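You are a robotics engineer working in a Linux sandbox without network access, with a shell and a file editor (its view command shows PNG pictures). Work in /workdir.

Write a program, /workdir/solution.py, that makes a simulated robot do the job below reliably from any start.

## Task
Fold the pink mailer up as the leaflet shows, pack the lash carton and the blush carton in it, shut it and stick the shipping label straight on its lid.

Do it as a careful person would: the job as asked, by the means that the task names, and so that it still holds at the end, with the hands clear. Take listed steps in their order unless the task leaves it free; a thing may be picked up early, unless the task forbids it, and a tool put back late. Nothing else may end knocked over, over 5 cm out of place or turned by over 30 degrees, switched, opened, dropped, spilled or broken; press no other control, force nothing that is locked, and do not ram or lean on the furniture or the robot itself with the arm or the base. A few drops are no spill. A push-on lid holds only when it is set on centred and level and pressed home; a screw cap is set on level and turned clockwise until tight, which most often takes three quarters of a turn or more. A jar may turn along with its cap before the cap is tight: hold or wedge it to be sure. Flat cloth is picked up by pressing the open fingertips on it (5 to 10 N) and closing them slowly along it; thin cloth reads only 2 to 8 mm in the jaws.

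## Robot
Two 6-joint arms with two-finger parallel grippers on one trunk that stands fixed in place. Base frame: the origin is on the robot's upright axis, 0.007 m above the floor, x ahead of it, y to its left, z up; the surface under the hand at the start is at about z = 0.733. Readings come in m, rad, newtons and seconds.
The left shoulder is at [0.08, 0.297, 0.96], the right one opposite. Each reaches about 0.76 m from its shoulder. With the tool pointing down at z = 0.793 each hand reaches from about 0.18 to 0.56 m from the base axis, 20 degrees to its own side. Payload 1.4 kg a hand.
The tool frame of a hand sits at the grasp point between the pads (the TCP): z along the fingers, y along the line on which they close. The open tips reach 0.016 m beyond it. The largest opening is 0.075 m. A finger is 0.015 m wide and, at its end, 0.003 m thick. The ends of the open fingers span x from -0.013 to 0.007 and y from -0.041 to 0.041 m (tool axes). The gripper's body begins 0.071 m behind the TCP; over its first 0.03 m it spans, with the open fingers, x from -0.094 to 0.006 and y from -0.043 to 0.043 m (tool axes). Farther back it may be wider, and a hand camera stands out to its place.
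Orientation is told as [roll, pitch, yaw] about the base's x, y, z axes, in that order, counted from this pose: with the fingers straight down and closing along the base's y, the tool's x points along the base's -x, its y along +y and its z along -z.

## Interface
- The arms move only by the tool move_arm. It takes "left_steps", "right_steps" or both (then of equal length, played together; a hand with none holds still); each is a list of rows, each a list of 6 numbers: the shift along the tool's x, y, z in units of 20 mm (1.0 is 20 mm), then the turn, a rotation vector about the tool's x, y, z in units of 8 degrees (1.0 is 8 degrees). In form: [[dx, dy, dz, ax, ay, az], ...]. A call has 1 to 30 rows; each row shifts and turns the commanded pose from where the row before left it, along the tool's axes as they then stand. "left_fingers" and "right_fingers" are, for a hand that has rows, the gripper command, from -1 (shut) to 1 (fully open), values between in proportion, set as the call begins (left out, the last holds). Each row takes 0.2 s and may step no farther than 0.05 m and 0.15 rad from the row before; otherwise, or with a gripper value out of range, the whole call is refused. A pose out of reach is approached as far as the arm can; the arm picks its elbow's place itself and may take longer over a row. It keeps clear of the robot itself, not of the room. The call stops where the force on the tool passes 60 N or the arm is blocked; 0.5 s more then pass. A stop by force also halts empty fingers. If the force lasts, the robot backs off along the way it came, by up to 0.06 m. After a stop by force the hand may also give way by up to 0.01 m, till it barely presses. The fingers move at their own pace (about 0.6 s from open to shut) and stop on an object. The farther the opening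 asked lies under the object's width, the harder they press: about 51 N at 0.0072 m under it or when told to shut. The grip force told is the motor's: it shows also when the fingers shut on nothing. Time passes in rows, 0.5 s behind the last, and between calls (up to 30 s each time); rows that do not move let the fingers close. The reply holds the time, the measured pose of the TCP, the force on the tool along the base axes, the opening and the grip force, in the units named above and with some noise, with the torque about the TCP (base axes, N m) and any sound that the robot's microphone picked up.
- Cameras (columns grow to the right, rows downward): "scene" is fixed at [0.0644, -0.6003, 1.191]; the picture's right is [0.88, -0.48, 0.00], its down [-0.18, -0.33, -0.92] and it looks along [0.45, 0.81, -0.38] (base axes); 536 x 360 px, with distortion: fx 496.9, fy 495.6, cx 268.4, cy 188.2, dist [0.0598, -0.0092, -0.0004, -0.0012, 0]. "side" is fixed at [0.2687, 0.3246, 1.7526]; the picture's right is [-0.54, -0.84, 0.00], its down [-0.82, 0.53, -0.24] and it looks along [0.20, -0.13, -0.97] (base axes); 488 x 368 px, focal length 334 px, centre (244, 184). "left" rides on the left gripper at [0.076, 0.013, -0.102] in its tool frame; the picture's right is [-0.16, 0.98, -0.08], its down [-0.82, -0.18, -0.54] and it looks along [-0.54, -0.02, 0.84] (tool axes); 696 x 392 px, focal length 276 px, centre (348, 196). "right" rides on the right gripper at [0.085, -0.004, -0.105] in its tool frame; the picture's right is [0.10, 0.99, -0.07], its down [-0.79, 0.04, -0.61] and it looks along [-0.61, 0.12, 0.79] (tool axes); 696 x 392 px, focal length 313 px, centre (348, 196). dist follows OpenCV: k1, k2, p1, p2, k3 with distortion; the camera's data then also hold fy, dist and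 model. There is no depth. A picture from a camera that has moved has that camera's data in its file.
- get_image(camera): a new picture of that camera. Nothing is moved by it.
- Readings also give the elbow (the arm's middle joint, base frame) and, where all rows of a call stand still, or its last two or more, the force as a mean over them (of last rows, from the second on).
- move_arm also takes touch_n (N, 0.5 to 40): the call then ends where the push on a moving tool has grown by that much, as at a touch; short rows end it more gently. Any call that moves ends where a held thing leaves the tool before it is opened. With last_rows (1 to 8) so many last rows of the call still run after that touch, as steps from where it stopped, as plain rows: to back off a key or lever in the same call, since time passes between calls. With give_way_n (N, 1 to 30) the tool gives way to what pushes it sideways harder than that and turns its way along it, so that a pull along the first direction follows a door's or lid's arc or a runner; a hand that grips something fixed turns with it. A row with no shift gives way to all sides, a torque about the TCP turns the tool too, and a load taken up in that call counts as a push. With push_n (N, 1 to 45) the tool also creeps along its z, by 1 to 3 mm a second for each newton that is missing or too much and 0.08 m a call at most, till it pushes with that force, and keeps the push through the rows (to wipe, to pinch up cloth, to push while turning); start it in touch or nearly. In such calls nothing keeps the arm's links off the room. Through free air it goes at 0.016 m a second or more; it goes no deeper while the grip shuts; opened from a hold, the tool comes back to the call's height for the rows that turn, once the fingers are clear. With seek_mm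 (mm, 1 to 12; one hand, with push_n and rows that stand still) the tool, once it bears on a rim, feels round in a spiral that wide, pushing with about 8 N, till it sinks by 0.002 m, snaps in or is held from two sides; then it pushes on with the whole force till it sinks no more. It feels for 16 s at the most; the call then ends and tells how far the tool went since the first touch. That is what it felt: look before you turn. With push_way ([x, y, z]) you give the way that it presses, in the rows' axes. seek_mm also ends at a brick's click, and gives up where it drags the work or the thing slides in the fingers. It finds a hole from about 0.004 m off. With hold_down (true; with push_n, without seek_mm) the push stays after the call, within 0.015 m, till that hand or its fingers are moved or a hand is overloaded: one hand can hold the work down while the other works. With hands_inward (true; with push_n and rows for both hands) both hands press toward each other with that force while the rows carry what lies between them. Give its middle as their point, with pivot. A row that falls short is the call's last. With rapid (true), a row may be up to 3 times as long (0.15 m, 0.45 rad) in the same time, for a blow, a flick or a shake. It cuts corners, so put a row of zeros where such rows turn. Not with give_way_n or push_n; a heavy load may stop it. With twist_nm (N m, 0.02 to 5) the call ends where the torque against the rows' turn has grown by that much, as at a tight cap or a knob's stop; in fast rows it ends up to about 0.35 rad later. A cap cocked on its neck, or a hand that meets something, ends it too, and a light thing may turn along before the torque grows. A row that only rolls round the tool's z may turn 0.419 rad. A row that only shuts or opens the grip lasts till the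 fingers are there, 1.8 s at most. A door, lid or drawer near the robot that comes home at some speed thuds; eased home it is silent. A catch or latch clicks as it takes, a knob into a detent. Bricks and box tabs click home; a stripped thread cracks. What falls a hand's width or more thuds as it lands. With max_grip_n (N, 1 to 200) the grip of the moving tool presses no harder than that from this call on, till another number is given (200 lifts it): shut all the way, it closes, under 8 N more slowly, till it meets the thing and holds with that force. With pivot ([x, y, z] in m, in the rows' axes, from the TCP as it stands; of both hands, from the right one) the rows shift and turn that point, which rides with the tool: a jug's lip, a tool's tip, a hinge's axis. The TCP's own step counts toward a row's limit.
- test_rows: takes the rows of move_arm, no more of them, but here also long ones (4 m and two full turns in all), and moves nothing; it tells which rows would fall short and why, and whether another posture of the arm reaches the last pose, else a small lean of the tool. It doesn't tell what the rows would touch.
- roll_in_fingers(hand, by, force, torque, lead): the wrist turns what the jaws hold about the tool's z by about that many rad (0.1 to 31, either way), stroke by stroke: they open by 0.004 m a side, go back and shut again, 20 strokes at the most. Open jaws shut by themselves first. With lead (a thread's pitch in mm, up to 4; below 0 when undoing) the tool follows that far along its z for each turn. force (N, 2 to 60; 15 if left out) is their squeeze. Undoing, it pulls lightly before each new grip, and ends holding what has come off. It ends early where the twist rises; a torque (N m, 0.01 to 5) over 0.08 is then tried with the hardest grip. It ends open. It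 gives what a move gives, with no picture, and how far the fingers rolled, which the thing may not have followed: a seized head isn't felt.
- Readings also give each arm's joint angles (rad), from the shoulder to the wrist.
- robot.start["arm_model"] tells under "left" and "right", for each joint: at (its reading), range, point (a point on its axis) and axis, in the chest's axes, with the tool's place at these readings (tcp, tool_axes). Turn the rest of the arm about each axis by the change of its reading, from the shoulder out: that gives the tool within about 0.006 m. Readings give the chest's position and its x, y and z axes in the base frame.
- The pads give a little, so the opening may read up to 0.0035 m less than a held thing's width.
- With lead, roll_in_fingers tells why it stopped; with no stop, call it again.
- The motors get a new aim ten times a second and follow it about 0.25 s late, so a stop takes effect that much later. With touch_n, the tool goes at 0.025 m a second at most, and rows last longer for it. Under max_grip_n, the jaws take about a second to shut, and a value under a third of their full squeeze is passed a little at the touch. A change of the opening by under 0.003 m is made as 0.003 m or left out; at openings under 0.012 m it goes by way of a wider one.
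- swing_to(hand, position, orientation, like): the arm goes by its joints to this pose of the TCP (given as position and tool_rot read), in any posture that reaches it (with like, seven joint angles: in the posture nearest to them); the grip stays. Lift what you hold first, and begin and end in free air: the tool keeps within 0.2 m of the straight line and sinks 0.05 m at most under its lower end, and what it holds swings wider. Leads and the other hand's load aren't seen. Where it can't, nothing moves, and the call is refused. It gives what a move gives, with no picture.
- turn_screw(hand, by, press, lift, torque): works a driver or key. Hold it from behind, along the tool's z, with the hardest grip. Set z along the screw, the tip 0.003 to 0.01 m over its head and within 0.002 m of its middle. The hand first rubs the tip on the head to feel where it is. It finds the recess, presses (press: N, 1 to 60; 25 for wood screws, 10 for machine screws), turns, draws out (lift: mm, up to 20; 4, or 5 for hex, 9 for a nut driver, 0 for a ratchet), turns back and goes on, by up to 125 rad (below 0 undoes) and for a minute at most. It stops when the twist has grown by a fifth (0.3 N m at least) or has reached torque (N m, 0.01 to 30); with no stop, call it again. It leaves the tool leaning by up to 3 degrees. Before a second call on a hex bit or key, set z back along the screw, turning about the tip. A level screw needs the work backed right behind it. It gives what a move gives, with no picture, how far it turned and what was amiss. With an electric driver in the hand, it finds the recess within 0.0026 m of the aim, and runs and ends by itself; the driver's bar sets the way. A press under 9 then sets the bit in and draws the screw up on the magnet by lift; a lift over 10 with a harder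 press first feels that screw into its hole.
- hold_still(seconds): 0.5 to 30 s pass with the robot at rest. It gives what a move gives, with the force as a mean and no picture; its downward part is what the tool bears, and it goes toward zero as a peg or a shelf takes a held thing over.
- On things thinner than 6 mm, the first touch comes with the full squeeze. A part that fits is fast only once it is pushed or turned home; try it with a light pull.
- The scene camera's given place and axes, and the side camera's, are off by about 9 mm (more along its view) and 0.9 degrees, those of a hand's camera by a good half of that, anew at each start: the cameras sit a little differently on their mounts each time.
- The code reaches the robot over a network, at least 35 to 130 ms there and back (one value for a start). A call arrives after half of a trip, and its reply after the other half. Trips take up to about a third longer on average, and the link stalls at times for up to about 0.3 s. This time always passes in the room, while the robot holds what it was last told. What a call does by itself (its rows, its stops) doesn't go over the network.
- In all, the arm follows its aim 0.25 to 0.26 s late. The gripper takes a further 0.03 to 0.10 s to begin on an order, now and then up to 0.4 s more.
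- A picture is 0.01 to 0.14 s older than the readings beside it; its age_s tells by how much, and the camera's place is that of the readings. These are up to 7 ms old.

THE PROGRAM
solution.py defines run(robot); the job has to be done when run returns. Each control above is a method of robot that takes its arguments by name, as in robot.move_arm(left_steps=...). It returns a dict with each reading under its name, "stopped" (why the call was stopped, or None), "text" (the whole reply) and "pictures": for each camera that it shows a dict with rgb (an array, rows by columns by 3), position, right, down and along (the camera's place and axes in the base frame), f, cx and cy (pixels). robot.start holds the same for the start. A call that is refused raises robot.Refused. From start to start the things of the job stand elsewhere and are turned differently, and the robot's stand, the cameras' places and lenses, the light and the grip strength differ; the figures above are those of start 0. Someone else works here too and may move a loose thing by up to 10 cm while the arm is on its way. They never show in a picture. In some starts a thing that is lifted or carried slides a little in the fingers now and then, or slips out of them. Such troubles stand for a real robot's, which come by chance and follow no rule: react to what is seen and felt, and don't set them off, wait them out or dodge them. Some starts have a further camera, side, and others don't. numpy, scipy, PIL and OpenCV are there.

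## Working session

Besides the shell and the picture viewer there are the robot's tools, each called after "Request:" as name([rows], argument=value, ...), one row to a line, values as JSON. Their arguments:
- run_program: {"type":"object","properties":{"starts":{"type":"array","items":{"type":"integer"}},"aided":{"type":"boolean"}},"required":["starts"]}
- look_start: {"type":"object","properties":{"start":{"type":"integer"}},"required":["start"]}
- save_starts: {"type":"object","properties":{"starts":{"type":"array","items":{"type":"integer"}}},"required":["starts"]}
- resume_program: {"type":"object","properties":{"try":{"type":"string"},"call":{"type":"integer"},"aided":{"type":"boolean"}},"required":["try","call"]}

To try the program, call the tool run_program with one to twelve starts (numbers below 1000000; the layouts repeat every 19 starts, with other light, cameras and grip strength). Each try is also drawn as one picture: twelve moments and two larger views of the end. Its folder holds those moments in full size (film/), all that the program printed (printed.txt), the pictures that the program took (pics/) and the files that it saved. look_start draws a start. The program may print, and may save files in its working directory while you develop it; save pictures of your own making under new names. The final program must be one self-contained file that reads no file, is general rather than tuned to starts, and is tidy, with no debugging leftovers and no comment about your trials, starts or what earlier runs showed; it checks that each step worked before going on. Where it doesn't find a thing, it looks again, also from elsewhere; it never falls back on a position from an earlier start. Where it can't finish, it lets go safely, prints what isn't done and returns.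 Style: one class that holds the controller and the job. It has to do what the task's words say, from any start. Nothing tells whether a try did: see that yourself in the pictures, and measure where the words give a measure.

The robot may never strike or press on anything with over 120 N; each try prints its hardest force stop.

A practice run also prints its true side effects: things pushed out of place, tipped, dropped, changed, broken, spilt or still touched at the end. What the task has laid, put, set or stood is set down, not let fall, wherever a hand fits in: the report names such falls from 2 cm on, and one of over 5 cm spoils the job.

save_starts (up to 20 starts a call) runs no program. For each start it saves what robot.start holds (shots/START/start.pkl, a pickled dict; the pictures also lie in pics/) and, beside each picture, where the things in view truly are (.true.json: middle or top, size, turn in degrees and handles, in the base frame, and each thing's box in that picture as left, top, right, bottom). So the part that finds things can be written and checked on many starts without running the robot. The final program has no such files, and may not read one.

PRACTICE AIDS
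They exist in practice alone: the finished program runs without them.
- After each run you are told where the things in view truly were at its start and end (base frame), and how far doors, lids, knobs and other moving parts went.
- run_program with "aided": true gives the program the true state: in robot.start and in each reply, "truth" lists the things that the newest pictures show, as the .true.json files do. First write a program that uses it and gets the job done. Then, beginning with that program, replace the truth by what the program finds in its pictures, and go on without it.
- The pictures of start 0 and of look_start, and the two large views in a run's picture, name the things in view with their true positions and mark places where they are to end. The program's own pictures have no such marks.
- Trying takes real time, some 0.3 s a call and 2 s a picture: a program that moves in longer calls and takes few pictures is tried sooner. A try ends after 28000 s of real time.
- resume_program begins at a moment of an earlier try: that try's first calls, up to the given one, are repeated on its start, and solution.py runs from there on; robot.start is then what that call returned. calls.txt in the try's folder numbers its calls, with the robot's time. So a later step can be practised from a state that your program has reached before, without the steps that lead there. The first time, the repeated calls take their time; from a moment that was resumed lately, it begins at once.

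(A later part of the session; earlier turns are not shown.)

```bash
cd /workdir && cat dev/e10.py dev/chain.py && cat m.sh f.sh build.sh last.sh
```

```text
def relocate(j):
    j.look('side'); status(j,'seen'); j.box=j.gauge@true_box(j.robot.fresh); j.box[2,3]=j.table; j.angles=true_angles(j.robot.T)
def teleport(j,x,y,d):
    for h in SIDE: j.let_go(h,(-40,0,80))
    j.box=level_pose(x,y,j.table,(d-90)*DEG); r=j.robot.rep; q=r.d.qpos; q[0]=2
    j.move(speed=300,**{h:[j.hover(h,330,220,180,yaw=-20)] for h in SIDE})
    q[:3]=x/1e3,y/1e3,r.z; q[3:7]=np.cos((d-90)*DEG/2),0,0,np.sin((d-90)*DEG/2); j.note(j.robot.hold_still(seconds=.5)); r.touch={}
def steps(j):
    def front():
        j.move(speed=250,**{h:[j.stand_by(h)] for h in SIDE}); j.look('left'); j.raise_front_wall()
    yield 'front',front
    yield 'back',j.raise_back_wall
    yield 'poseR',lambda:(j.hold_lid('left'),j.carry_box('left',level_pose(420,170,j.table,-92*DEG)),j.bear_down('left',j.on_lid_corner('left',72,-3,12.5)))
    yield 'rears',lambda:(j.fold_ear('right','back'),j.fold_ear('right','front'),j.right_front_wall('right'))
    yield 'rside',lambda:(j.bear_down('left',j.on_lid_corner('left',86,3,12.5,1.5)),j.roll_side('right'))
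    yield 'rseat',lambda:(j.bear_down('left',j.on_lid_corner('left',89,3,12.5,1.5)),j.seat_side('right'))
    def swap():
        j.move(right=[j.on_front_wall('right',88,x=-40)]); j.grip('right')
        j.move(fingers={'left':30},left=[j.shifted('left',(0,0,0))]*2+[j.shifted('left',(-70,0,70)),j.near('left',(-260,-30,170),slant(25,20),slant(90,-110))]); status(j,'free','right')
        j.carry_box('right',level_pose(420,-10,j.table,-88*DEG)); j.bear_down('right',j.on_front_wall('right',90,(0,0,-12.5),x=-40))
    yield 'swap',swap
    yield 'lears',lambda:(j.fold_ear('left','back'),j.fold_ear('left','front'))
    yield 'lside',lambda:j.roll_side('left')
    yield 'lseat',lambda:j.press_ridge('left')
    yield 'tray',lambda:j.move(fingers={'right':30},right=[j.on_front_wall('right',90,x=-40,back=b) for b in (0,0,60)]+[j.stand_by('right')],left=[j.stand_by('left')])
def experiment(j,tag):
    if tag is None:
        j.calibrate(); j.gauge=j.box@invert(true_box(j.robot.T)); keep(j,'cal'); tag='cal'
    todo=list(steps(j)); names=[t for t,_ in todo]
    for t,f in todo[names.index(tag)+1 if tag in names else 0:][:int(j.robot.opt.get('k',99))]:
        f(); t in ('front',) or relocate(j); keep(j,t)
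#!/bin/bash
cd /workdir; ./build.sh dev/e10.py dev/chain.py && python3 rep.py "$@" | sed 's/[LR].tip>floor:[12].//; s/box. *-*0 -*0 -*0. -*0//' | cut -c1-230
#!/bin/bash
# terse view of a log: only lines whose tag matches $1, contacts only if not tip/pad/fing
grep -E "\] ($1) |Error|!|took" | sed -E 's/[LR]\.(tip|pad|fing)>(left|right|front|back|lid|floor)[a-z_]*:[0-9]+ ?//g; s/ [lr][bf]e=(8[5-9]|9[0-4])//g; s/ (r|l)(iw|ow|wt)=(8[7-9]|9[0-3])//g' | cut -c1-200
#!/bin/bash
# build.sh exp.py : dev build ; build.sh : final
cd /workdir
if [ -n "$1" ]; then cat src/[a-y]_*.py dev/devlib.py $@ > solution.py; cat src/[a-y]_*.py dev/devlib.py > lib.py; else cat src/*.py > solution.py; fi
python3 -m py_compile solution.py
#!/bin/bash
cd /workdir; n=$(ls runs | tail -1 | cut -d_ -f1); for d in runs/${n}_*; do echo "## $d"; cat $d/out.txt; done; date
```

```bash
cd /workdir && cat src/a_head.py src/b_core.py
```

```text
"""Folds a roll-end mailer with two arms, packs two cartons in it, shuts it and labels it.

Lengths are in mm, forces in N and angles in rad unless a name or comment says degrees.
A pose is a 4x4 matrix. The mailer's frame lies on the table under the middle of its floor,
with x toward a side wall, y toward the lid and z up.
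"""
import cv2
import numpy as np
from scipy import ndimage
from scipy.optimize import least_squares
from scipy.spatial.transform import Rotation

DEG = np.pi / 180
SIDE = {"left": 1, "right": -1}
OTHER = {"left": "right", "right": "left"}

# The arm: each joint's axis, the link behind it, its range, its motor's stiffness in N mm / rad,
# and how far it gives, unseen by the motor, for each rad that the motor gives.
AXES = (2, 1, 1, 1, 0, 2)
LINKS = np.array([[20, 0, 0], [0, 0, 264], [245, 0, 60], [0, 0, -74], [0, 0, 0], [-44, 0, -166.3]])
LOW = np.array([-2.58, -1.536, -1.536, -3.107, -1.536, -2.059])
HIGH = np.array([2.58, 2.059, 1.483, -0.035, 1.536, 2.059])
STIFFNESS = np.array([80, 80, 80, 28, 11, 10.5]) * 1e3
GIVE = np.array([0.24, 0.11, 0.04, 0.12, 0.08, 0.1])
DOWN = np.diag([-1.0, 1.0, -1.0])
TIP = np.array([0.0, 0.0, 16.0])
BASE = np.eye(4)
SLACK = np.zeros((2, 3))

# The arm's shape as rows of balls: the frame that carries a row, its first and last ball (x, y, z, radius), its count.
SHAPE = [(frame, np.linspace(first, last, count)) for frame, first, last, count in (
    (6, (0, 0, 10, 6), (-8, 0, -50, 16), 5), (6, (-12, 0, -4, 6), (-79, 0, -55, 10), 5),
    (6, (-85, -35, -67, 11), (-85, 35, -67, 11), 4), (6, (-5, -35, -67, 11), (-5, 35, -67, 11), 4),
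    (6, (-45, -33, -67, 13), (-45, 33, -67, 13), 3), (6, (-44, 0, -100, 30), (-44, 0, -166, 33), 4),
    (6, (92, 0, -115, 20), (92, 0, -115, 20), 1), (6, (65, 0, -112, 8), (0, 0, -108, 8), 4),
    (3, (20, 0, -74, 34), (64, 0, -74, 36), 3), (3, (0, -20, 0, 33), (0, 20, 0, 33), 2),
    (2, (0, 0, 40, 45), (205, 0, 60, 35), 6))]

# Poses of the left hand for calibrating on the blank: x, y, height over the table, roll, pitch, yaw.
SURVEY = ((280, 170, 200, 0, 6, -20), (330, 200, 130, -30, 0, -10), (400, 230, 140, 0, -20, -80),
          (470, 230, 130, 15, 15, -105), (370, 230, 160, -5, 5, -65), (400, 150, 140, -20, -25, 10),
          (300, 160, 130, -10, 18, 25))

# The mailer's die cut.
CARD = 2.7
HALF_OUTLINE = np.array([
    (12, -119.5), (95, -119.5), (95, -117.5), (123, -115.5), (147, -101.5), (147, -62.5), (144, -58),
    (161.3, -58), (161.3, -53.6), (168, -53.6), (229, -51.3), (229, -40), (231.5, -38), (231.5, -20),
    (229, -18), (229, 18), (231.5, 20), (231.5, 38), (229, 40), (229, 51.3), (168, 53.6), (161.3, 53.6),
    (161.3, 58), (144, 58), (147, 62.5), (147, 101.5), (123, 115.5), (95, 117.5), (91, 119.4), (87.2, 122),
    (98, 124.5), (110, 131.5), (121, 142.5), (131, 155), (140.3, 170), (140.3, 205), (87.2, 222.5),
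    (87.2, 229.2), (82, 229.2), (82, 266), (80.5, 273.7), (76.1, 280.1), (69.7, 284.5), (62, 286)])
OUTLINE = np.r_[HALF_OUTLINE, HALF_OUTLINE[::-1] * [-1, 1], [(-9, -113), (-4, -109), (4, -109), (9, -113)]]

# Its panels: the one it hangs on, the way from there, how far out its crease lies, and its corners on the blank.
PANELS = {
    "floor": (None, (0, 0), 0, [(-98.2, -56.5), (98.2, -56.5), (98.2, 56.5), (-98.2, 56.5)]),
    "front": ("floor", (0, -1), 56.5, [(95, -56.5), (-95, -56.5), (-95, -119.4), (95, -119.4)]),
    "back": ("floor", (0, 1), 56.5, [(-95, 56.5), (95, 56.5), (95, 119.4), (-95, 119.4)]),
    "lid": ("back", (0, 1), 119.4, [(-87.2, 119.4), (87.2, 119.4), (87.2, 229.2), (-87.2, 229.2)]),
    "tuck": ("lid", (0, 1), 229.2, [(-82, 229.2), (82, 229.2), (82, 270), (76, 281), (66, 286),
                                    (-66, 286), (-76, 281), (-82, 270)]),
    **{f"{side} {name}": (parent.format(side), (-sign, 0), crease, [(-sign * x, y) for x, y in corners])
       for side, sign in SIDE.items() for name, parent, crease, corners in (
           ("front ear", "front", 95, [(95, -59.5), (95, -117.5), (123, -115.5), (147, -101.5), (147, -62.5)]),
           ("back ear", "back", 95, [(95, 59.5), (95, 117.5), (123, 115.5), (147, 101.5), (147, 62.5)]),
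           ("outer", "floor", 98.2, [(98.2, -58), (98.2, 58), (161.3, 58), (161.3, -58)]),
           ("top", "{} outer", 161.3, [(161.3, -53.6), (161.3, 53.6), (168, 53.6), (168, -53.6)]),
           ("inner", "{} top", 168, [(168, -53.6), (168, 53.6), (229, 51.3), (229, -51.3)]),
           ("wing", "lid", 87.2, [(87.2, 222.5), (87.2, 122), (98, 124.5), (110, 131.5), (121, 142.5),
                                  (131, 155), (140.3, 170), (140.3, 205)]))}}


def turn(axis, angle):
    """Rotation matrix about the x, y or z axis (0, 1, 2)."""
    c, s = np.cos(angle), np.sin(angle)
    i, j = (axis + 1) % 3, (axis + 2) % 3
    rot = np.eye(3)
    rot[i, i], rot[i, j], rot[j, i], rot[j, j] = c, -s, s, c
    return rot


def from_rotvec(vec):
    return cv2.Rodrigues(np.array(vec, float))[0]


def to_rotvec(rot):
    return Rotation.from_matrix(rot).as_rotvec()


def pose(place=(0, 0, 0), rot=None):
    out = np.eye(4)
    out[:3, 3] = place
    if rot is not None:
        out[:3, :3] = rot
    return out


def nudge(six):
    """The small pose given by a shift and a rotation vector."""
    return pose(six[:3], from_rotvec(six[3:]))


def level_pose(x, y, z, yaw):
    return pose((x, y, z), turn(2, yaw))


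def yaw_of(frame):
    return np.arctan2(frame[1, 0], frame[0, 0])


def invert(frame):
    return pose(-frame[:3, :3].T @ frame[:3, 3], frame[:3, :3].T)


def carry(frame, points):
    return np.asarray(points, float) @ frame[:3, :3].T + frame[:3, 3]


def between(a, b, share):
    spin = to_rotvec(a[:3, :3].T @ b[:3, :3])
    return pose(a[:3, 3] + share * (b[:3, 3] - a[:3, 3]), a[:3, :3] @ from_rotvec(share * spin))


def unit(vec):
    vec = np.asarray(vec, float)
    return vec / (np.linalg.norm(vec, axis=-1, keepdims=True) + 1e-12)


def wrap(angle, period=2 * np.pi):
    return (angle + period / 2) % period - period / 2


def hand_rot(roll, pitch, yaw):
    """A hand's orientation from angles in degrees, counted from fingers down and closing along y."""
    return turn(2, yaw * DEG) @ turn(1, pitch * DEG) @ turn(0, roll * DEG) @ DOWN


def slant(lean, heading):
    """The direction that leans from straight down toward a heading, both in degrees."""
    return turn(2, heading * DEG) @ [np.sin(lean * DEG), 0, -np.cos(lean * DEG)]


def aimed(along, camera):
    """A hand's orientation from the way its fingers point and the side on which its camera stands."""
    along = unit(along)
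    closing = unit(np.cross(along, camera))
    return np.array([np.cross(closing, along), closing, along]).T


def spot(frame, place, rot, push=(0, 0, 0), at=None):
    """A point of a path, given in a frame: the fingertips' pose, and their force and torque for a push at a point."""
    torque = np.zeros(3) if at is None else np.cross(np.subtract(at, place), push)
    return frame @ pose(place, rot), np.array([push, torque]) @ frame[:3, :3].T


def folded(angles):
    """For each panel, the pose that takes it from the flat blank to where the creases' angles (degrees) put it."""
    frames = {"floor": BASE}
    for name, (parent, way, crease, _) in PANELS.items():
        if parent:
            rot = from_rotvec(np.array([way[1], -way[0], 0]) * angles.get(name, 0) * DEG)
            hinge = np.array([way[0] * crease, way[1] * crease, CARD / 2])
            frames[name] = frames[parent] @ pose(hinge - rot @ hinge, rot)
    return frames


def arm_frames(hand, joints):
    """The frames at the six joints, each turned by its joint, and then the tool's."""
    place, rot, frames = np.array([60.0, 300 * SIDE[hand], 960]), np.eye(3), []
    for axis, angle, link in zip(AXES, joints, LINKS):
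        rot = rot @ turn(axis, angle)
        frames.append(pose(place, rot))
        place = place + rot @ link
    return frames + [pose(place, rot @ DOWN)]


def arm_joints(hand, tool):
    """The joint angles for a tool pose, and how far they are from their limits (below 0: out of reach)."""
    rot = tool[:3, :3] @ DOWN
    wrist = tool[:3, 3] - rot @ LINKS[5] - [60, 300 * SIDE[hand], 960]
    yaw = np.arctan2(wrist[1], wrist[0])
    rest = turn(2, -yaw) @ rot
    pitch = np.arctan2(rest[0, 2], rest[2, 2])
    out, up = np.hypot(wrist[0], wrist[1]) - 20 + 74 * np.sin(pitch), wrist[2] + 74 * np.cos(pitch)
    span, upper, fore = np.hypot(out, up), 264, np.hypot(245, 60)
    shoulder = np.arctan2(out, up) - np.arccos(np.clip((upper**2 + span**2 - fore**2) / (2 * upper * span), -1, 1))
    elbow = np.arccos(np.clip((span**2 - upper**2 - fore**2) / (2 * upper * fore), -1, 1)) - np.arctan2(245, 60)
    joints = np.array([yaw, shoulder, elbow, pitch - shoulder - elbow,
                       -np.arcsin(np.clip(rest[1, 2], -1, 1)), np.arctan2(rest[1, 0], rest[1, 1])])
    return joints, min((joints - LOW).min(), (HIGH - joints).min(), (upper + fore - span) / 100)


def within_reach(hand, tip, joints):
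    """The fingertip pose nearest to tip that the arm can take from these joint angles; it gives up orientation first."""
    if arm_joints(hand, tip @ pose(-TIP))[1] >= 0.07:
        return tip

    def misfit(x):
        gap = invert(tip) @ arm_frames(hand, x)[6] @ pose(TIP)
        return np.r_[gap[:3, 3], 30 * to_rotvec(gap[:3, :3])]

    low, high = np.r_[LOW[:2] + 0.07, -1.0, LOW[3:] + 0.07], HIGH - 0.07
    fit = least_squares(misfit, np.clip(joints, low + 0.01, high - 0.01), bounds=(low, high), max_nfev=20, ftol=1e-3)
    return arm_frames(hand, fit.x)[6] @ pose(TIP)


def arm_balls(frames):
    """Balls (x, y, z, radius) that fill the hand and the forearm."""
    return np.concatenate([np.c_[carry(frames[index], row[:, :3]), row[:, 3]] for index, row in SHAPE])


def ball_gap(some, others):
    return (np.linalg.norm(some[:, None, :3] - others[:, :3], axis=2) - some[:, None, 3] - others[:, 3]).min()


def block_gap(balls, frame, half):
    """How far the nearest of the balls is from a block, given by its middle's frame and half its size."""
    beyond = np.abs(carry(invert(frame), balls[:, :3])) - half
    return (np.linalg.norm(np.maximum(beyond, 0), axis=1) + np.minimum(beyond.max(1), 0) - balls[:, 3]).min()


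def body_gap(frames):
    """How far the hand is from where the robot's own guard stops it in front of the shoulders."""
    guard = np.c_[carry(frames[6], [(-32, 0, -67), (82, 0, -120), (-44, 0, -185)]), [93, 45, 45]]
    upper_arm = np.c_[np.linspace(frames[0][:3, 3] - [0, 0, 60], frames[2][:3, 3], 8), np.full(8, 30)]
    return min(block_gap(guard, pose((0, 0, 829)), (138, 440, 21)), ball_gap(guard[:2], upper_arm))


def joint_torques(frames, point, force, torque=None):
    """The torque about each joint of a force and a torque that act at a point of the hand."""
    places = np.array([f[:3, 3] for f in frames[:6]])
    axes = np.array([f[:3, axis] for f, axis in zip(frames, AXES)])
    return np.cross(axes, point - places) @ force + (0 if torque is None else axes @ torque)


def true_tool(hand, joints, errors):
    """The tool's pose, given the joints' zero errors (6), the give of elbow and wrist (3) and a shift (3)."""
    frames = arm_frames(hand, joints)
    sag = joint_torques(frames, carry(frames[6], (-44, 0, -105)), np.array([0, 0, -0.011]))
    tool = arm_frames(hand, joints + errors[:6] + np.r_[0, 0, errors[6:9] * (sag[2:5] - [2.5, 0, 0]), 0])[6]
    tool[:3, 3] += errors[9:12]
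    return tool


def camera_pose(picture):
    u, _, v = np.linalg.svd(np.array([picture["right"], picture["down"], picture["along"]]).T)
    return pose(1000 * np.asarray(picture["position"]), u @ v)


def project(view, points, eye=None):
    """Pixels (column, row) and depths of points in a view."""
    local = carry(invert(view["eye"] if eye is None else eye), points)
    depth = np.maximum(local[..., 2], 1)
    u, v = local[..., 0] / depth, local[..., 1] / depth
    if view.get("dist") is not None:
        k1, k2, p1, p2, k3 = view["dist"]
        r = np.minimum(u * u + v * v, 1)
        gain = 1 + r * (k1 + r * (k2 + r * k3))
        u, v = u * gain + 2 * p1 * u * v + p2 * (r + 2 * u * u), v * gain + p1 * (r + 2 * v * v) + 2 * p2 * u * v
    pixels = np.stack([view["f"] * u + view["cx"] - 0.5, view.get("fy", view["f"]) * v + view["cy"] - 0.5], -1)
    return pixels, local[..., 2]


def in_view(view, pixels, depth, border=3):
    rows, cols = view["rgb"].shape[:2]
    return (depth > 15) & (pixels >= border).all(-1) & (pixels < [cols - 1 - border, rows - 1 - border]).all(-1)


def sample(image, pixels):
    """Interpolated values of an image at a 2-d array of pixels."""
    pixels = np.clip(pixels, -1e4, 1e4).astype(np.float32)
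    return cv2.remap(image, pixels[..., 0], pixels[..., 1], cv2.INTER_LINEAR, borderMode=cv2.BORDER_REPLICATE)


def along_edges(corners, step, shortest=8):
    """Points spread along a closed polygon's longer edges, and the edges' directions there."""
    points, ways = [], []
    for a, b in zip(corners, np.roll(corners, -1, 0)):
        length = np.linalg.norm(b - a)
        if length >= shortest:
            count = max(1, int(length / step))
            points += [a + (b - a) * (i + 0.5) / count for i in range(count)]
            ways += [(b - a) / length] * count
    return np.array(points), np.array(ways)


def log_pink(rgb):
    """How pink each pixel is; neither brightness nor a colour cast changes the differences."""
    return np.log(cv2.GaussianBlur(rgb.astype(np.float32), (0, 0), 0.7) + 12) @ np.float32([1, -2, 1])


def strongest_step(image, usable, pixels, normals, reach):
    """Where the image falls most steeply along each normal: offsets in pixels and heights of the steps."""
    offsets = np.arange(-reach - 3, reach + 3.01, 0.5)
    lines = pixels[:, None] + offsets[None, :, None] * normals[:, None]
    values, good = sample(image, lines), sample(usable.astype(np.float32), lines) > 0.5
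    fall = 0.65 * (values[:, 4:-8] - values[:, 8:-4] + values[:, 5:-7] - values[:, 7:-5])
    index = np.arange(len(fall))
    best = (fall * (good[:, 12:] & good[:, :-12])).argmax(1).clip(1, fall.shape[1] - 2)
    before, peak, after = (fall[index, best + i] for i in (-1, 0, 1))
    fine = ((before - after) / (before + after - 2 * peak - 1e-9) / 4).clip(-0.5, 0.5)
    return offsets[6:-6][best] + fine, peak * (good[index, best] & good[index, best + 12])


class MailerJob:
    """The controller of both arms and the job that they do."""

    def __init__(self, robot):
        self.robot = robot
        self.reading = robot.start
        self.aim = {hand: self.read_tool(hand) for hand in SIDE}
        self.errors = {hand: np.zeros(12) for hand in SIDE}
        self.trim = {hand: np.zeros(6) for hand in SIDE}
        self.goal = {hand: (self.aim[hand] @ pose(TIP), SLACK) for hand in SIDE}
        self.load = {hand: SLACK for hand in SIDE}
        pictures = robot.start["pictures"]
        self.mount = {hand: invert(self.aim[hand]) @ camera_pose(pictures[hand]) for hand in SIDE}
        self.fixed_eye = {name: camera_pose(pictures[name]) for name in pictures if name not in SIDE}
        self.table = 740.0
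        self.box = None
        self.heard = []

    # ---------------------------------------------------------------- readings

    def read_tool(self, hand):
        rot = Rotation.from_euler("xyz", self.reading[hand + "_tool_rot"]).as_matrix() @ DOWN
        return pose(1000 * np.asarray(self.reading[hand + "_position"]), rot)

    def read_joints(self, hand):
        return arm_joints(hand, self.read_tool(hand))[0]

    def tool(self, hand):
        joints = self.read_joints(hand)
        if self.goal[hand][1].any():
            joints -= GIVE * (arm_joints(hand, self.aim[hand])[0] - self.trim[hand] - joints)
        return true_tool(hand, joints, self.errors[hand])

    def tip(self, hand):
        """The pose of the point midway between the fingertips."""
        return self.tool(hand) @ pose(TIP)

    def opening(self, hand):
        return 1000 * self.reading[hand + "_gripper_width"]

    def force(self, hand):
        return np.asarray(self.reading[hand + "_wrist_force"], float)

    def look(self, camera):
        view = dict(self.robot.get_image(camera=camera)["pictures"][camera], name=camera)
        if camera in SIDE:
            view.update(joints=self.read_joints(camera), eye=self.tool(camera) @ self.mount[camera])
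        else:
            view.update(eye=self.fixed_eye[camera])
        return view

    # ---------------------------------------------------------------- motion

    def motor_joints(self, hand, tip):
        """The joint readings at which the fingertips truly have this pose."""
        wanted = tip @ pose(-TIP)
        target = arm_joints(hand, wanted)[0]
        joints = target
        for _ in range(2):
            joints = joints + target - arm_joints(hand, true_tool(hand, joints, self.errors[hand]))[0]
        return joints

    def command(self, hand, tip, push):
        """The tool pose to ask for, so that the soft arm has its fingertips at tip while they push with push."""
        possible = within_reach(hand, tip, self.read_joints(hand))
        gap = invert(tip) @ possible
        if np.linalg.norm(gap[:3, 3]) > 10 or np.linalg.norm(to_rotvec(gap[:3, :3])) > 0.5:
            raise RuntimeError(f"the {hand} hand can't reach {tip[:3, 3].round()}")
        bent(self, hand, gap)
        joints = self.motor_joints(hand, possible)
        joints += self.trim[hand] + joint_torques(arm_frames(hand, joints), tip[:3, 3], *push) * (1 + GIVE) / STIFFNESS
        return arm_frames(hand, np.clip(joints, LOW + 0.04, HIGH - 0.04))[6]

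    def move(self, fingers=None, speed=150, squeeze=None, **paths):
        """Takes the hands together through lists of (fingertip pose, push), at most at speed in mm/s.

        A hand that has no list and holds the mailer down pushes back against the other.
        """
        self.load.update({hand: path[-1][1] for hand, path in paths.items()})
        for hand in set(SIDE) - set(paths):
            if self.load[hand][0, 2] < -12:
                paths[hand] = [(self.goal[hand][0], self.load[hand] - push * [[0.8, 0.8, 0], [0, 0, 0]])
                               for _, push in paths[OTHER[hand]]]
        stops = {hand: [] for hand in paths}
        for index in range(max(map(len, paths.values()))):
            goals = {hand: path[min(index, len(path) - 1)] for hand, path in paths.items()}
            count = 1
            for hand, (tip, push) in goals.items():
                step = invert(self.goal[hand][0]) @ tip
                count = max(count, np.linalg.norm(step[:3, 3]) / (0.2 * speed),
                            np.linalg.norm(to_rotvec(step[:3, :3])) / 0.125,
                            np.linalg.norm(push[0] - self.goal[hand][1][0]) / 6)
            count = int(np.ceil(count))
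            for hand, (tip, push) in goals.items():
                start, load = self.goal[hand]
                stops[hand] += [self.command(hand, between(start, tip, i / count), load + (push - load) * i / count)
                                for i in range(1, count + 1)]
                self.goal[hand] = (tip, push)
        options = {hand + "_fingers": width / 37.5 - 1 for hand, width in (fingers or {}).items()}
        self.send(stops, options if squeeze is None else dict(options, max_grip_n=squeeze))

    def send(self, stops, options):
        """Turns commanded tool poses into rows and plays them."""
        rows = {hand: [] for hand in stops}
        for aims in zip(*stops.values()):
            steps = [invert(self.aim[hand]) @ aim for hand, aim in zip(stops, aims)]
            count = int(max(max(np.linalg.norm(s[:3, 3]) / 48, np.linalg.norm(to_rotvec(s[:3, :3])) / 0.147)
                            for s in steps)) + 1
            for hand, aim, step in zip(stops, aims, steps):
                spin = to_rotvec(step[:3, :3]) / count
                rows[hand] += [np.r_[from_rotvec(-i * spin) @ step[:3, 3] / count / 20, spin / (8 * DEG)].tolist()
                               for i in range(count)]
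                self.aim[hand] = aim
        for first in range(0, len(rows[hand]), 30):
            self.note(self.robot.move_arm(**{h + "_steps": r[first:first + 30] for h, r in rows.items()}, **options))
            if self.reading["stopped"] or "out of reach" in self.reading["text"]:
                for hand in stops:
                    self.aim[hand], self.goal[hand] = self.read_tool(hand), (self.tip(hand), SLACK)
                    self.trim[hand], self.load[hand] = np.zeros(6), SLACK
                raise RuntimeError(f"a move fell short ({self.reading['stopped'] or 'out of reach'})")

    def note(self, reply):
        self.reading = reply
        self.heard += [line for line in reply["text"].splitlines() if "click" in line or "thud" in line]

    def settle(self, *hands, within=1.0):
        """In free air, corrects the commands for what friction and weight keep the hands from their goals."""
        for _ in range(3):
            off = [h for h in hands if np.linalg.norm(self.tip(h)[:3, 3] - self.goal[h][0][:3, 3]) > within]
            if not off:
                break
            for hand in off:
                miss = self.motor_joints(hand, self.goal[hand][0]) - self.read_joints(hand)
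                self.trim[hand] = np.clip(self.trim[hand] + 0.8 * miss, -0.04, 0.04)
            self.move(**{hand: [self.goal[hand]] for hand in off})
```

```bash
cd /workdir && cat src/c_calib.py && cat dev/devlib.py
```

```text
    # ---------------------------------------------------------------- finding the blank, calibrating on it

    def top_view(self, view, image, height, scale=5):
        """An image laid out on a level plane: rows run along base x from 0, columns along y from -800."""
        x, y = np.mgrid[0:1000:scale, -800:800:scale]
        pixels, depth = project(view, np.stack([x, y, np.full(x.shape, height)], -1))
        return sample(image, pixels), in_view(view, pixels, depth)

    def spot_blank(self, view):
        """The pose at which the flat blank's shape best fits a view, and the contrast of that fit."""
        pink, seen = self.top_view(view, log_pink(view["rgb"]), self.table)
        seen &= self.top_view(view, view["rgb"].max(2), self.table)[0] > 90
        if not seen.any():
            return np.eye(4), 0.0
        pink = (np.clip(pink - np.percentile(pink[seen], 30), 0, 0.4) - 0.17) * seen
        best = (-np.inf, None, None)
        for yaw in np.arange(0, 360, 4) * DEG:
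            inside = np.zeros((141, 141), np.uint8)
            corners = OUTLINE @ turn(2, yaw)[:2, :2].T / 5 + 70
            cv2.fillPoly(inside, [np.int32(corners[:, ::-1] * 16)], 1, shift=4)
            shape = 1.5 * inside - 0.5 * cv2.dilate(inside, np.ones((9, 9), np.uint8))
            score = cv2.filter2D(np.float32(pink), -1, np.float32(shape), borderType=cv2.BORDER_CONSTANT)
            if score.max() > best[0]:
                best = (score.max(), np.unravel_index(score.argmax(), score.shape), yaw)
        score, (row, col), yaw = best
        return level_pose(5 * row, 5 * col - 800, self.table, yaw), score / inside.sum()

    def trace_blank(self, view, blank, reaches=(30, 18, 10, 6, 4, 3)):
        """Follows the flat blank's outline in a view.

        Gives the camera's pose in the blank's frame, with a matrix that weighs small changes of it, or None.
        """
        points, ways = along_edges(np.c_[OUTLINE, np.full(len(OUTLINE), CARD)], 4)
        start, shift = invert(blank) @ view["eye"], np.zeros(6)
        scale = np.array([1, 1, 1, 0.004, 0.004, 0.004])
        pink, lit = log_pink(view["rgb"]), view["rgb"].max(2) > 80
        for reach in reaches:
            eye = start @ nudge(shift * scale)
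            pixels, depth = project(view, points, eye)
            normals = unit(project(view, points + ways, eye)[0] - pixels)[:, ::-1] * [-1, 1]
            offset, height = strongest_step(pink, lit, pixels, normals, reach)
            found = in_view(view, pixels, depth) & (height > 0.12)
            if found.sum() < 90:
                return None
            targets, across = (pixels + offset[:, None] * normals)[found], normals[found]

            def misfit(x):
                moved = project(view, points[found], start @ nudge(x * scale))[0]
                return np.r_[((moved - targets) * across).sum(1) / max(0.5, reach / 6), x / 30]

            fit = least_squares(misfit, shift, loss="cauchy", max_nfev=15)
            shift = fit.x
            if reach == 6:
                bench = np.median(sample(view["rgb"], (targets + 5 * across)[None])[0], 0)
                pink = cv2.GaussianBlur(np.float32(view["rgb"] @ ([1, -2, 1] / bench)), (0, 0), 0.7)
        if (np.abs(fit.fun) < 1.5).sum() < max(90, 0.65 * found.sum()):
            return None
        spread = np.linalg.inv(fit.jac.T @ fit.jac) * 9 + np.eye(6) * 0.5
        return start @ nudge(shift * scale), np.linalg.cholesky(np.linalg.inv(spread)).T / scale

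    def finger_ends(self, hand, views):
        """The open fingers' ends: their places in the tool's frame and their pixels in the hand's camera."""
        light = np.max([view["rgb"].mean(2) for view in views], 0).astype(np.float32)
        ends, pixels = [], []
        for side in (-1, 1):
            end = np.array([6.3, side * (self.opening(hand) / 2 + 1.4), 15.5])
            guess, root = project(views[0], [end, end - [6, 0, 20]], self.mount[hand])[0]
            ahead = unit(guess - root)
            u, v = np.mgrid[-45:30:0.25, -35:35:0.25]
            patch = guess + u[..., None] * ahead + v[..., None] * ahead[::-1] * [-1, 1]
            values = sample(light, patch)
            labels, count = ndimage.label(values < (np.percentile(values, 1) + np.median(values)) / 2)
            if count:
                finger = labels == 1 + np.argmax(np.bincount(labels.ravel())[1:])
                far = u[finger].max()
                ends.append(end)
                pixels.append(guess + far * ahead + v[finger & (u > far - 2)].mean() * ahead[::-1] * [-1, 1])
        return np.array(ends), np.array(pixels)

    def solve_arms(self, sights, fingers):
        """Fits both arms' errors, the hand cameras' mounts and the blank's pose to the traced views."""
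        prior = np.r_[np.array([0.6, 0.8, 0.8, 2, 1, 3, 0.2, 0.5, 0.5]) * DEG, 2, 2, 2, 4, 4, 4, [0.5 * DEG] * 3]
        usual = np.r_[np.zeros(6), np.array([0.1, 0.7, 0.7]) * DEG, np.zeros(9)]
        start = self.box

        def unpack(x):
            arms = {hand: usual + prior * part for hand, part in zip(SIDE, x[4:].reshape(2, -1))}
            return start @ level_pose(*x[:3], x[3] / 200), arms

        def misfit(x):
            blank, arms = unpack(x)
            out = [x[4:]]
            for hand, values in arms.items():
                mount = self.mount[hand] @ nudge(values[12:])
                for view, (eye, weights) in sights[hand]:
                    gap = invert(blank @ eye) @ true_tool(hand, view["joints"], values[:12]) @ mount
                    out.append(weights @ np.r_[gap[:3, 3], to_rotvec(gap[:3, :3])])
                ends, pixels = fingers[hand]
                out.append((project(view, ends, mount)[0] - pixels).ravel() / 0.5)
            return np.concatenate(out)

        fit = least_squares(misfit, np.zeros(40), max_nfev=6)
        fit = least_squares(misfit, fit.x, loss="soft_l1", f_scale=2, max_nfev=8)
        self.box, arms = unpack(fit.x)
        self.table = self.box[2, 3]
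        for hand, values in arms.items():
            self.errors[hand], self.mount[hand] = values[:12], self.mount[hand] @ nudge(values[12:])
            joints = arm_joints(hand, self.aim[hand])[0] - self.trim[hand]
            self.goal[hand] = (true_tool(hand, joints, self.errors[hand]) @ pose(TIP), SLACK)
        return fit

    def hover(self, hand, x, y, height, roll=0, pitch=0, yaw=0, middle=0.0):
        """A path point over the table, given for the left hand and mirrored about y = middle for the right."""
        side = SIDE[hand]
        return spot(BASE, (x, middle + side * y, self.table + height), hand_rot(side * roll, pitch, side * yaw))

    def calibrate(self):
        """Looks at the flat blank from several poses of each hand and calibrates arms and cameras on it."""
        blank, contrast = self.spot_blank(self.look("scene"))
        middle = np.clip(blank[1, 3], -100, 130) if contrast > 0.1 else 0.0
        views, sights = {hand: [] for hand in SIDE}, {hand: [] for hand in SIDE}
        for sideways in (middle, middle - 80 * np.sign(middle + 0.1)):
            for place in SURVEY:
                self.move(fingers={hand: 75 for hand in SIDE}, speed=220,
                          **{hand: [self.hover(hand, *place, middle=sideways)] for hand in SIDE})
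                for hand in SIDE:
                    view = self.look(hand)
                    views[hand].append(view)
                    blank, contrast = self.spot_blank(view)
                    traced = self.trace_blank(view, blank) if contrast > 0.07 else None
                    if traced:
                        sights[hand].append((view, traced))
            guesses = np.array([view["eye"] @ invert(eye) for hand in SIDE for view, (eye, _) in sights[hand]])
            if len(guesses):
                ends = guesses[:, :3] @ [0, 250, 0, 1]
                typical = guesses[np.linalg.norm(ends[:, None] - ends, axis=2).sum(1).argmin()]
                self.box = level_pose(*typical[:3, 3], yaw_of(typical))
                for hand in SIDE:
                    sights[hand] = [(view, traced) for view, traced in sights[hand] if np.linalg.norm(
                        (self.box @ traced[0] - view["eye"])[:3, 3]) < 60]
            if min(map(len, sights.values())) >= 5:
                break
        else:
            raise RuntimeError("the flat mailer was not found")
        self.fit = self.solve_arms(sights, {hand: self.finger_ends(hand, views[hand]) for hand in SIDE})
        self.sights = [len(s) for s in sights.values()]


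# ======================= development only =======================
import pickle, time, os, sys, traceback
np.set_printoptions(precision=1,suppress=True,linewidth=220)
_f=None; _p=print
def dprint(*a,**k):
    global _f
    if not os.path.basename(os.getcwd())[:3].isdigit(): return _p(*a,**k)
    if _f is None: _f=open('out.txt','w')
    _p(*a,**k,file=_f,flush=True)
class Rec:
    def __init__(s,robot):
        s.rep=None; s.opt={}; s.r=robot; s.start=robot.start; s.Refused=robot.Refused; s.log=[('start',{},robot.start,None)]; s.job=None; s.n=0; s.T={}; s.upd(robot.start)
    def upd(s,r):
        s.fresh={t['name']:t for t in r.get('truth') or []}; s.T.update(s.fresh)
    def __getattr__(s,name):
        def f(**k):
            r=getattr(s.r,name)(**k); s.n+=1; s.upd(r); q=dict(r); q['n']=s.n
            if q.get('pictures') and not s.rep: q['pictures']={c:{**p,'rgb':cv2.imencode('.png',p['rgb'])[1]} for c,p in q['pictures'].items()}
            s.log.append((name,k,q,pickle.dumps({a:getattr(s.job,a,None) for a in('aim','goal','box','angles')}) if s.job else None))
            e=[l for l in r['text'].split('\n') if l and not l.startswith(('left_','right_','chest','time','taken')) and 'joints allow' not in l]
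            if e and name!='test_rows': dprint('   !',s.n,r.get('time'),e)
            return r
        return f
    def save(s): pickle.dump(s.log,open('log.pkl','wb'))
TRUE_NAME={k:'pink mailer '+{'front':'front wall','back':'back wall','tuck':'tuck flap'}.get(k,k).replace('outer','outer wall').replace('inner','inner wall').replace('top','wall top').replace('wing','lid wing') for k in PANELS if k!='floor'}
def true_angles(T): return {k:T[n]['now'] for k,n in TRUE_NAME.items() if n in T}
BENT={}
def bent(j,h,g):
    a=np.linalg.norm(to_rotvec(g[:3,:3]))/DEG
    if a>2: BENT[h[0]]=max(BENT.get(h[0],0),round(a))
def snap(j,*a,**k):
    if j.robot.rep: j.robot.rep.snap(*a,**k)
def short(n): return ''.join(w[0] for w in n.split()[2:])
def true_box(T):
    m=T['pink mailer']; y=m['yaw']*DEG
    for n in('outer wall',):
        a,b=T.get('pink mailer right '+n),T.get('pink mailer left '+n)
        if a and b and 'pivot' in a: d=np.array(a['pivot'])-b['pivot']; y=np.arctan2(d[1],d[0])
    return level_pose(*(np.array(m['centre'])*1e3-[0,0,1.35]),y)
def status(j,tag='',*hands):
    R=j.robot; s=f'[{R.n} {j.reading["time"]}] {tag}'
    for h in hands: s+=f' {h[0]}{carry(invert(j.box),j.tip(h)[:3,3]).round()} F{(j.box[:3,:3].T@j.force(h)).round()} w{j.opening(h):.1f}'
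    if 'pink mailer' in R.fresh and j.box is not None:
        d=invert(j.box)@getattr(j,'gauge',BASE)@true_box(R.fresh); s+=f' box{d[:3,3].round()} {yaw_of(d)/DEG:.0f}'+(f' tilt{R.fresh["pink mailer"]["tilt"]}' if R.fresh["pink mailer"]["tilt"] else '')
    s+=' '+' '.join(f"{short(n)}={t['now']:.0f}" for n,t in sorted(R.fresh.items()) if 'now' in t and abs(t['now'])>2.5)
    if BENT: s+=f' BENT{BENT}'; BENT.clear()
    if R.rep: s+=' | '+' '.join(f'{k}:{f:.0f}'.replace(' ','_') for k,f in R.rep.touch.items() if f>.3); R.rep.touch={}
    dprint(s.replace('.  ',' ').replace('. ',' ').replace('.]',']').replace('  ',' '))
def keep(j,tag):
    d={k:v for k,v in j.__dict__.items() if k not in('robot',)}; d['reading']={k:v for k,v in d['reading'].items() if k!='pictures'}
    if j.robot.rep: return j.robot.opt.get('nokeep') or pickle.dump((j.robot.rep.state(),d),open(f'/workdir/st/{tag}.pkl','wb'))
    pickle.dump((j.robot.n,tag,d),open(f'state_{j.robot.n}_{tag}.pkl','wb')); dprint('== state',j.robot.n,tag)
def make_job(robot):
    """fresh job, or the kept state that matches a resumed moment"""
    import glob
    R=Rec(robot)
    if robot.start.get('time',1)==0: j=MailerJob(R); R.job=j; return j,None
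    st=robot.start; late=st['text'].startswith('taken')
    if late: st=robot.hold_still(seconds=.5)
    for f in sorted(glob.glob('/workdir/runs/*/state_*.pkl'),reverse=True):
        n,tag,d=pickle.load(open(f,'rb')); r=d['reading']
        if abs(r['time']-st['time'])<.25+3*late and all(np.abs(np.array(r[k])-st[k]).max()<.003 for k in('left_position','right_position')):
            j=MailerJob.__new__(MailerJob); j.__dict__.update(d); upgrade(j); j.robot=R; j.reading=st; R.job=j; R.n=n; dprint('resumed',f); return j,tag
    raise Exception('no state '+str({k:v for k,v in st.items() if k in ('time','left_position','right_position')}))
def rpy(r,p,y): return Rotation.from_euler('xyz',[r,p,y],degrees=True).as_matrix()@DOWN
def run(robot):
    j,tag=make_job(robot)
    try: experiment(j,tag)
    except Exception: dprint(' <'.join(f'{f.name}:{f.lineno}' for f in traceback.extract_tb(sys.exc_info()[2])[:0:-1]),repr(sys.exc_info()[1])[:150])
    finally: j.robot.save()
def replay(run):
    """job (from the run's or its parent's kept state) and its views"""
    import glob
    L=pickle.load(open(run+'/log.pkl','rb')); fs=sorted(glob.glob(run+'/state_*.pkl'),key=lambda f:int(f.split('state_')[1].split('_')[0]))
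    first=open(run+'/out.txt').readline()
    if first.startswith('resumed'): fs=[first.split()[1]]
    j=MailerJob.__new__(MailerJob); j.__dict__.update(pickle.load(open(fs[0],'rb'))[2]); V=[]; T={}
    for name,k,r,st in L:
        if 'left_position' in r: j.reading=r
        if st: j.__dict__.update(pickle.loads(st))
        fresh={t['name']:t for t in r.get('truth') or []}; T={**T,**fresh}
        if name=='get_image':
            c=k['camera']; v=dict(r['pictures'][c],name=c,n=r['n'],T=T,fresh=fresh,reading=j.reading,box=j.box,angles=getattr(j,'angles',None)); v['rgb']=cv2.imdecode(v['rgb'],1)
            if c in SIDE: v.update(joints=j.read_joints(c),eye=j.tool(c)@j.mount[c])
            else: v['eye']=j.fixed_eye[c]
            V.append(v)
    return j,V,L
def dirn(lean,az): return np.array([np.sin(lean*DEG)*np.cos(az*DEG),np.sin(lean*DEG)*np.sin(az*DEG),-np.cos(lean*DEG)])
def upgrade(j):
    if not hasattr(j,'load'): j.load={h:SLACK for h in SIDE}; j.goal={h:(g[0],SLACK) for h,g in j.goal.items()}
```

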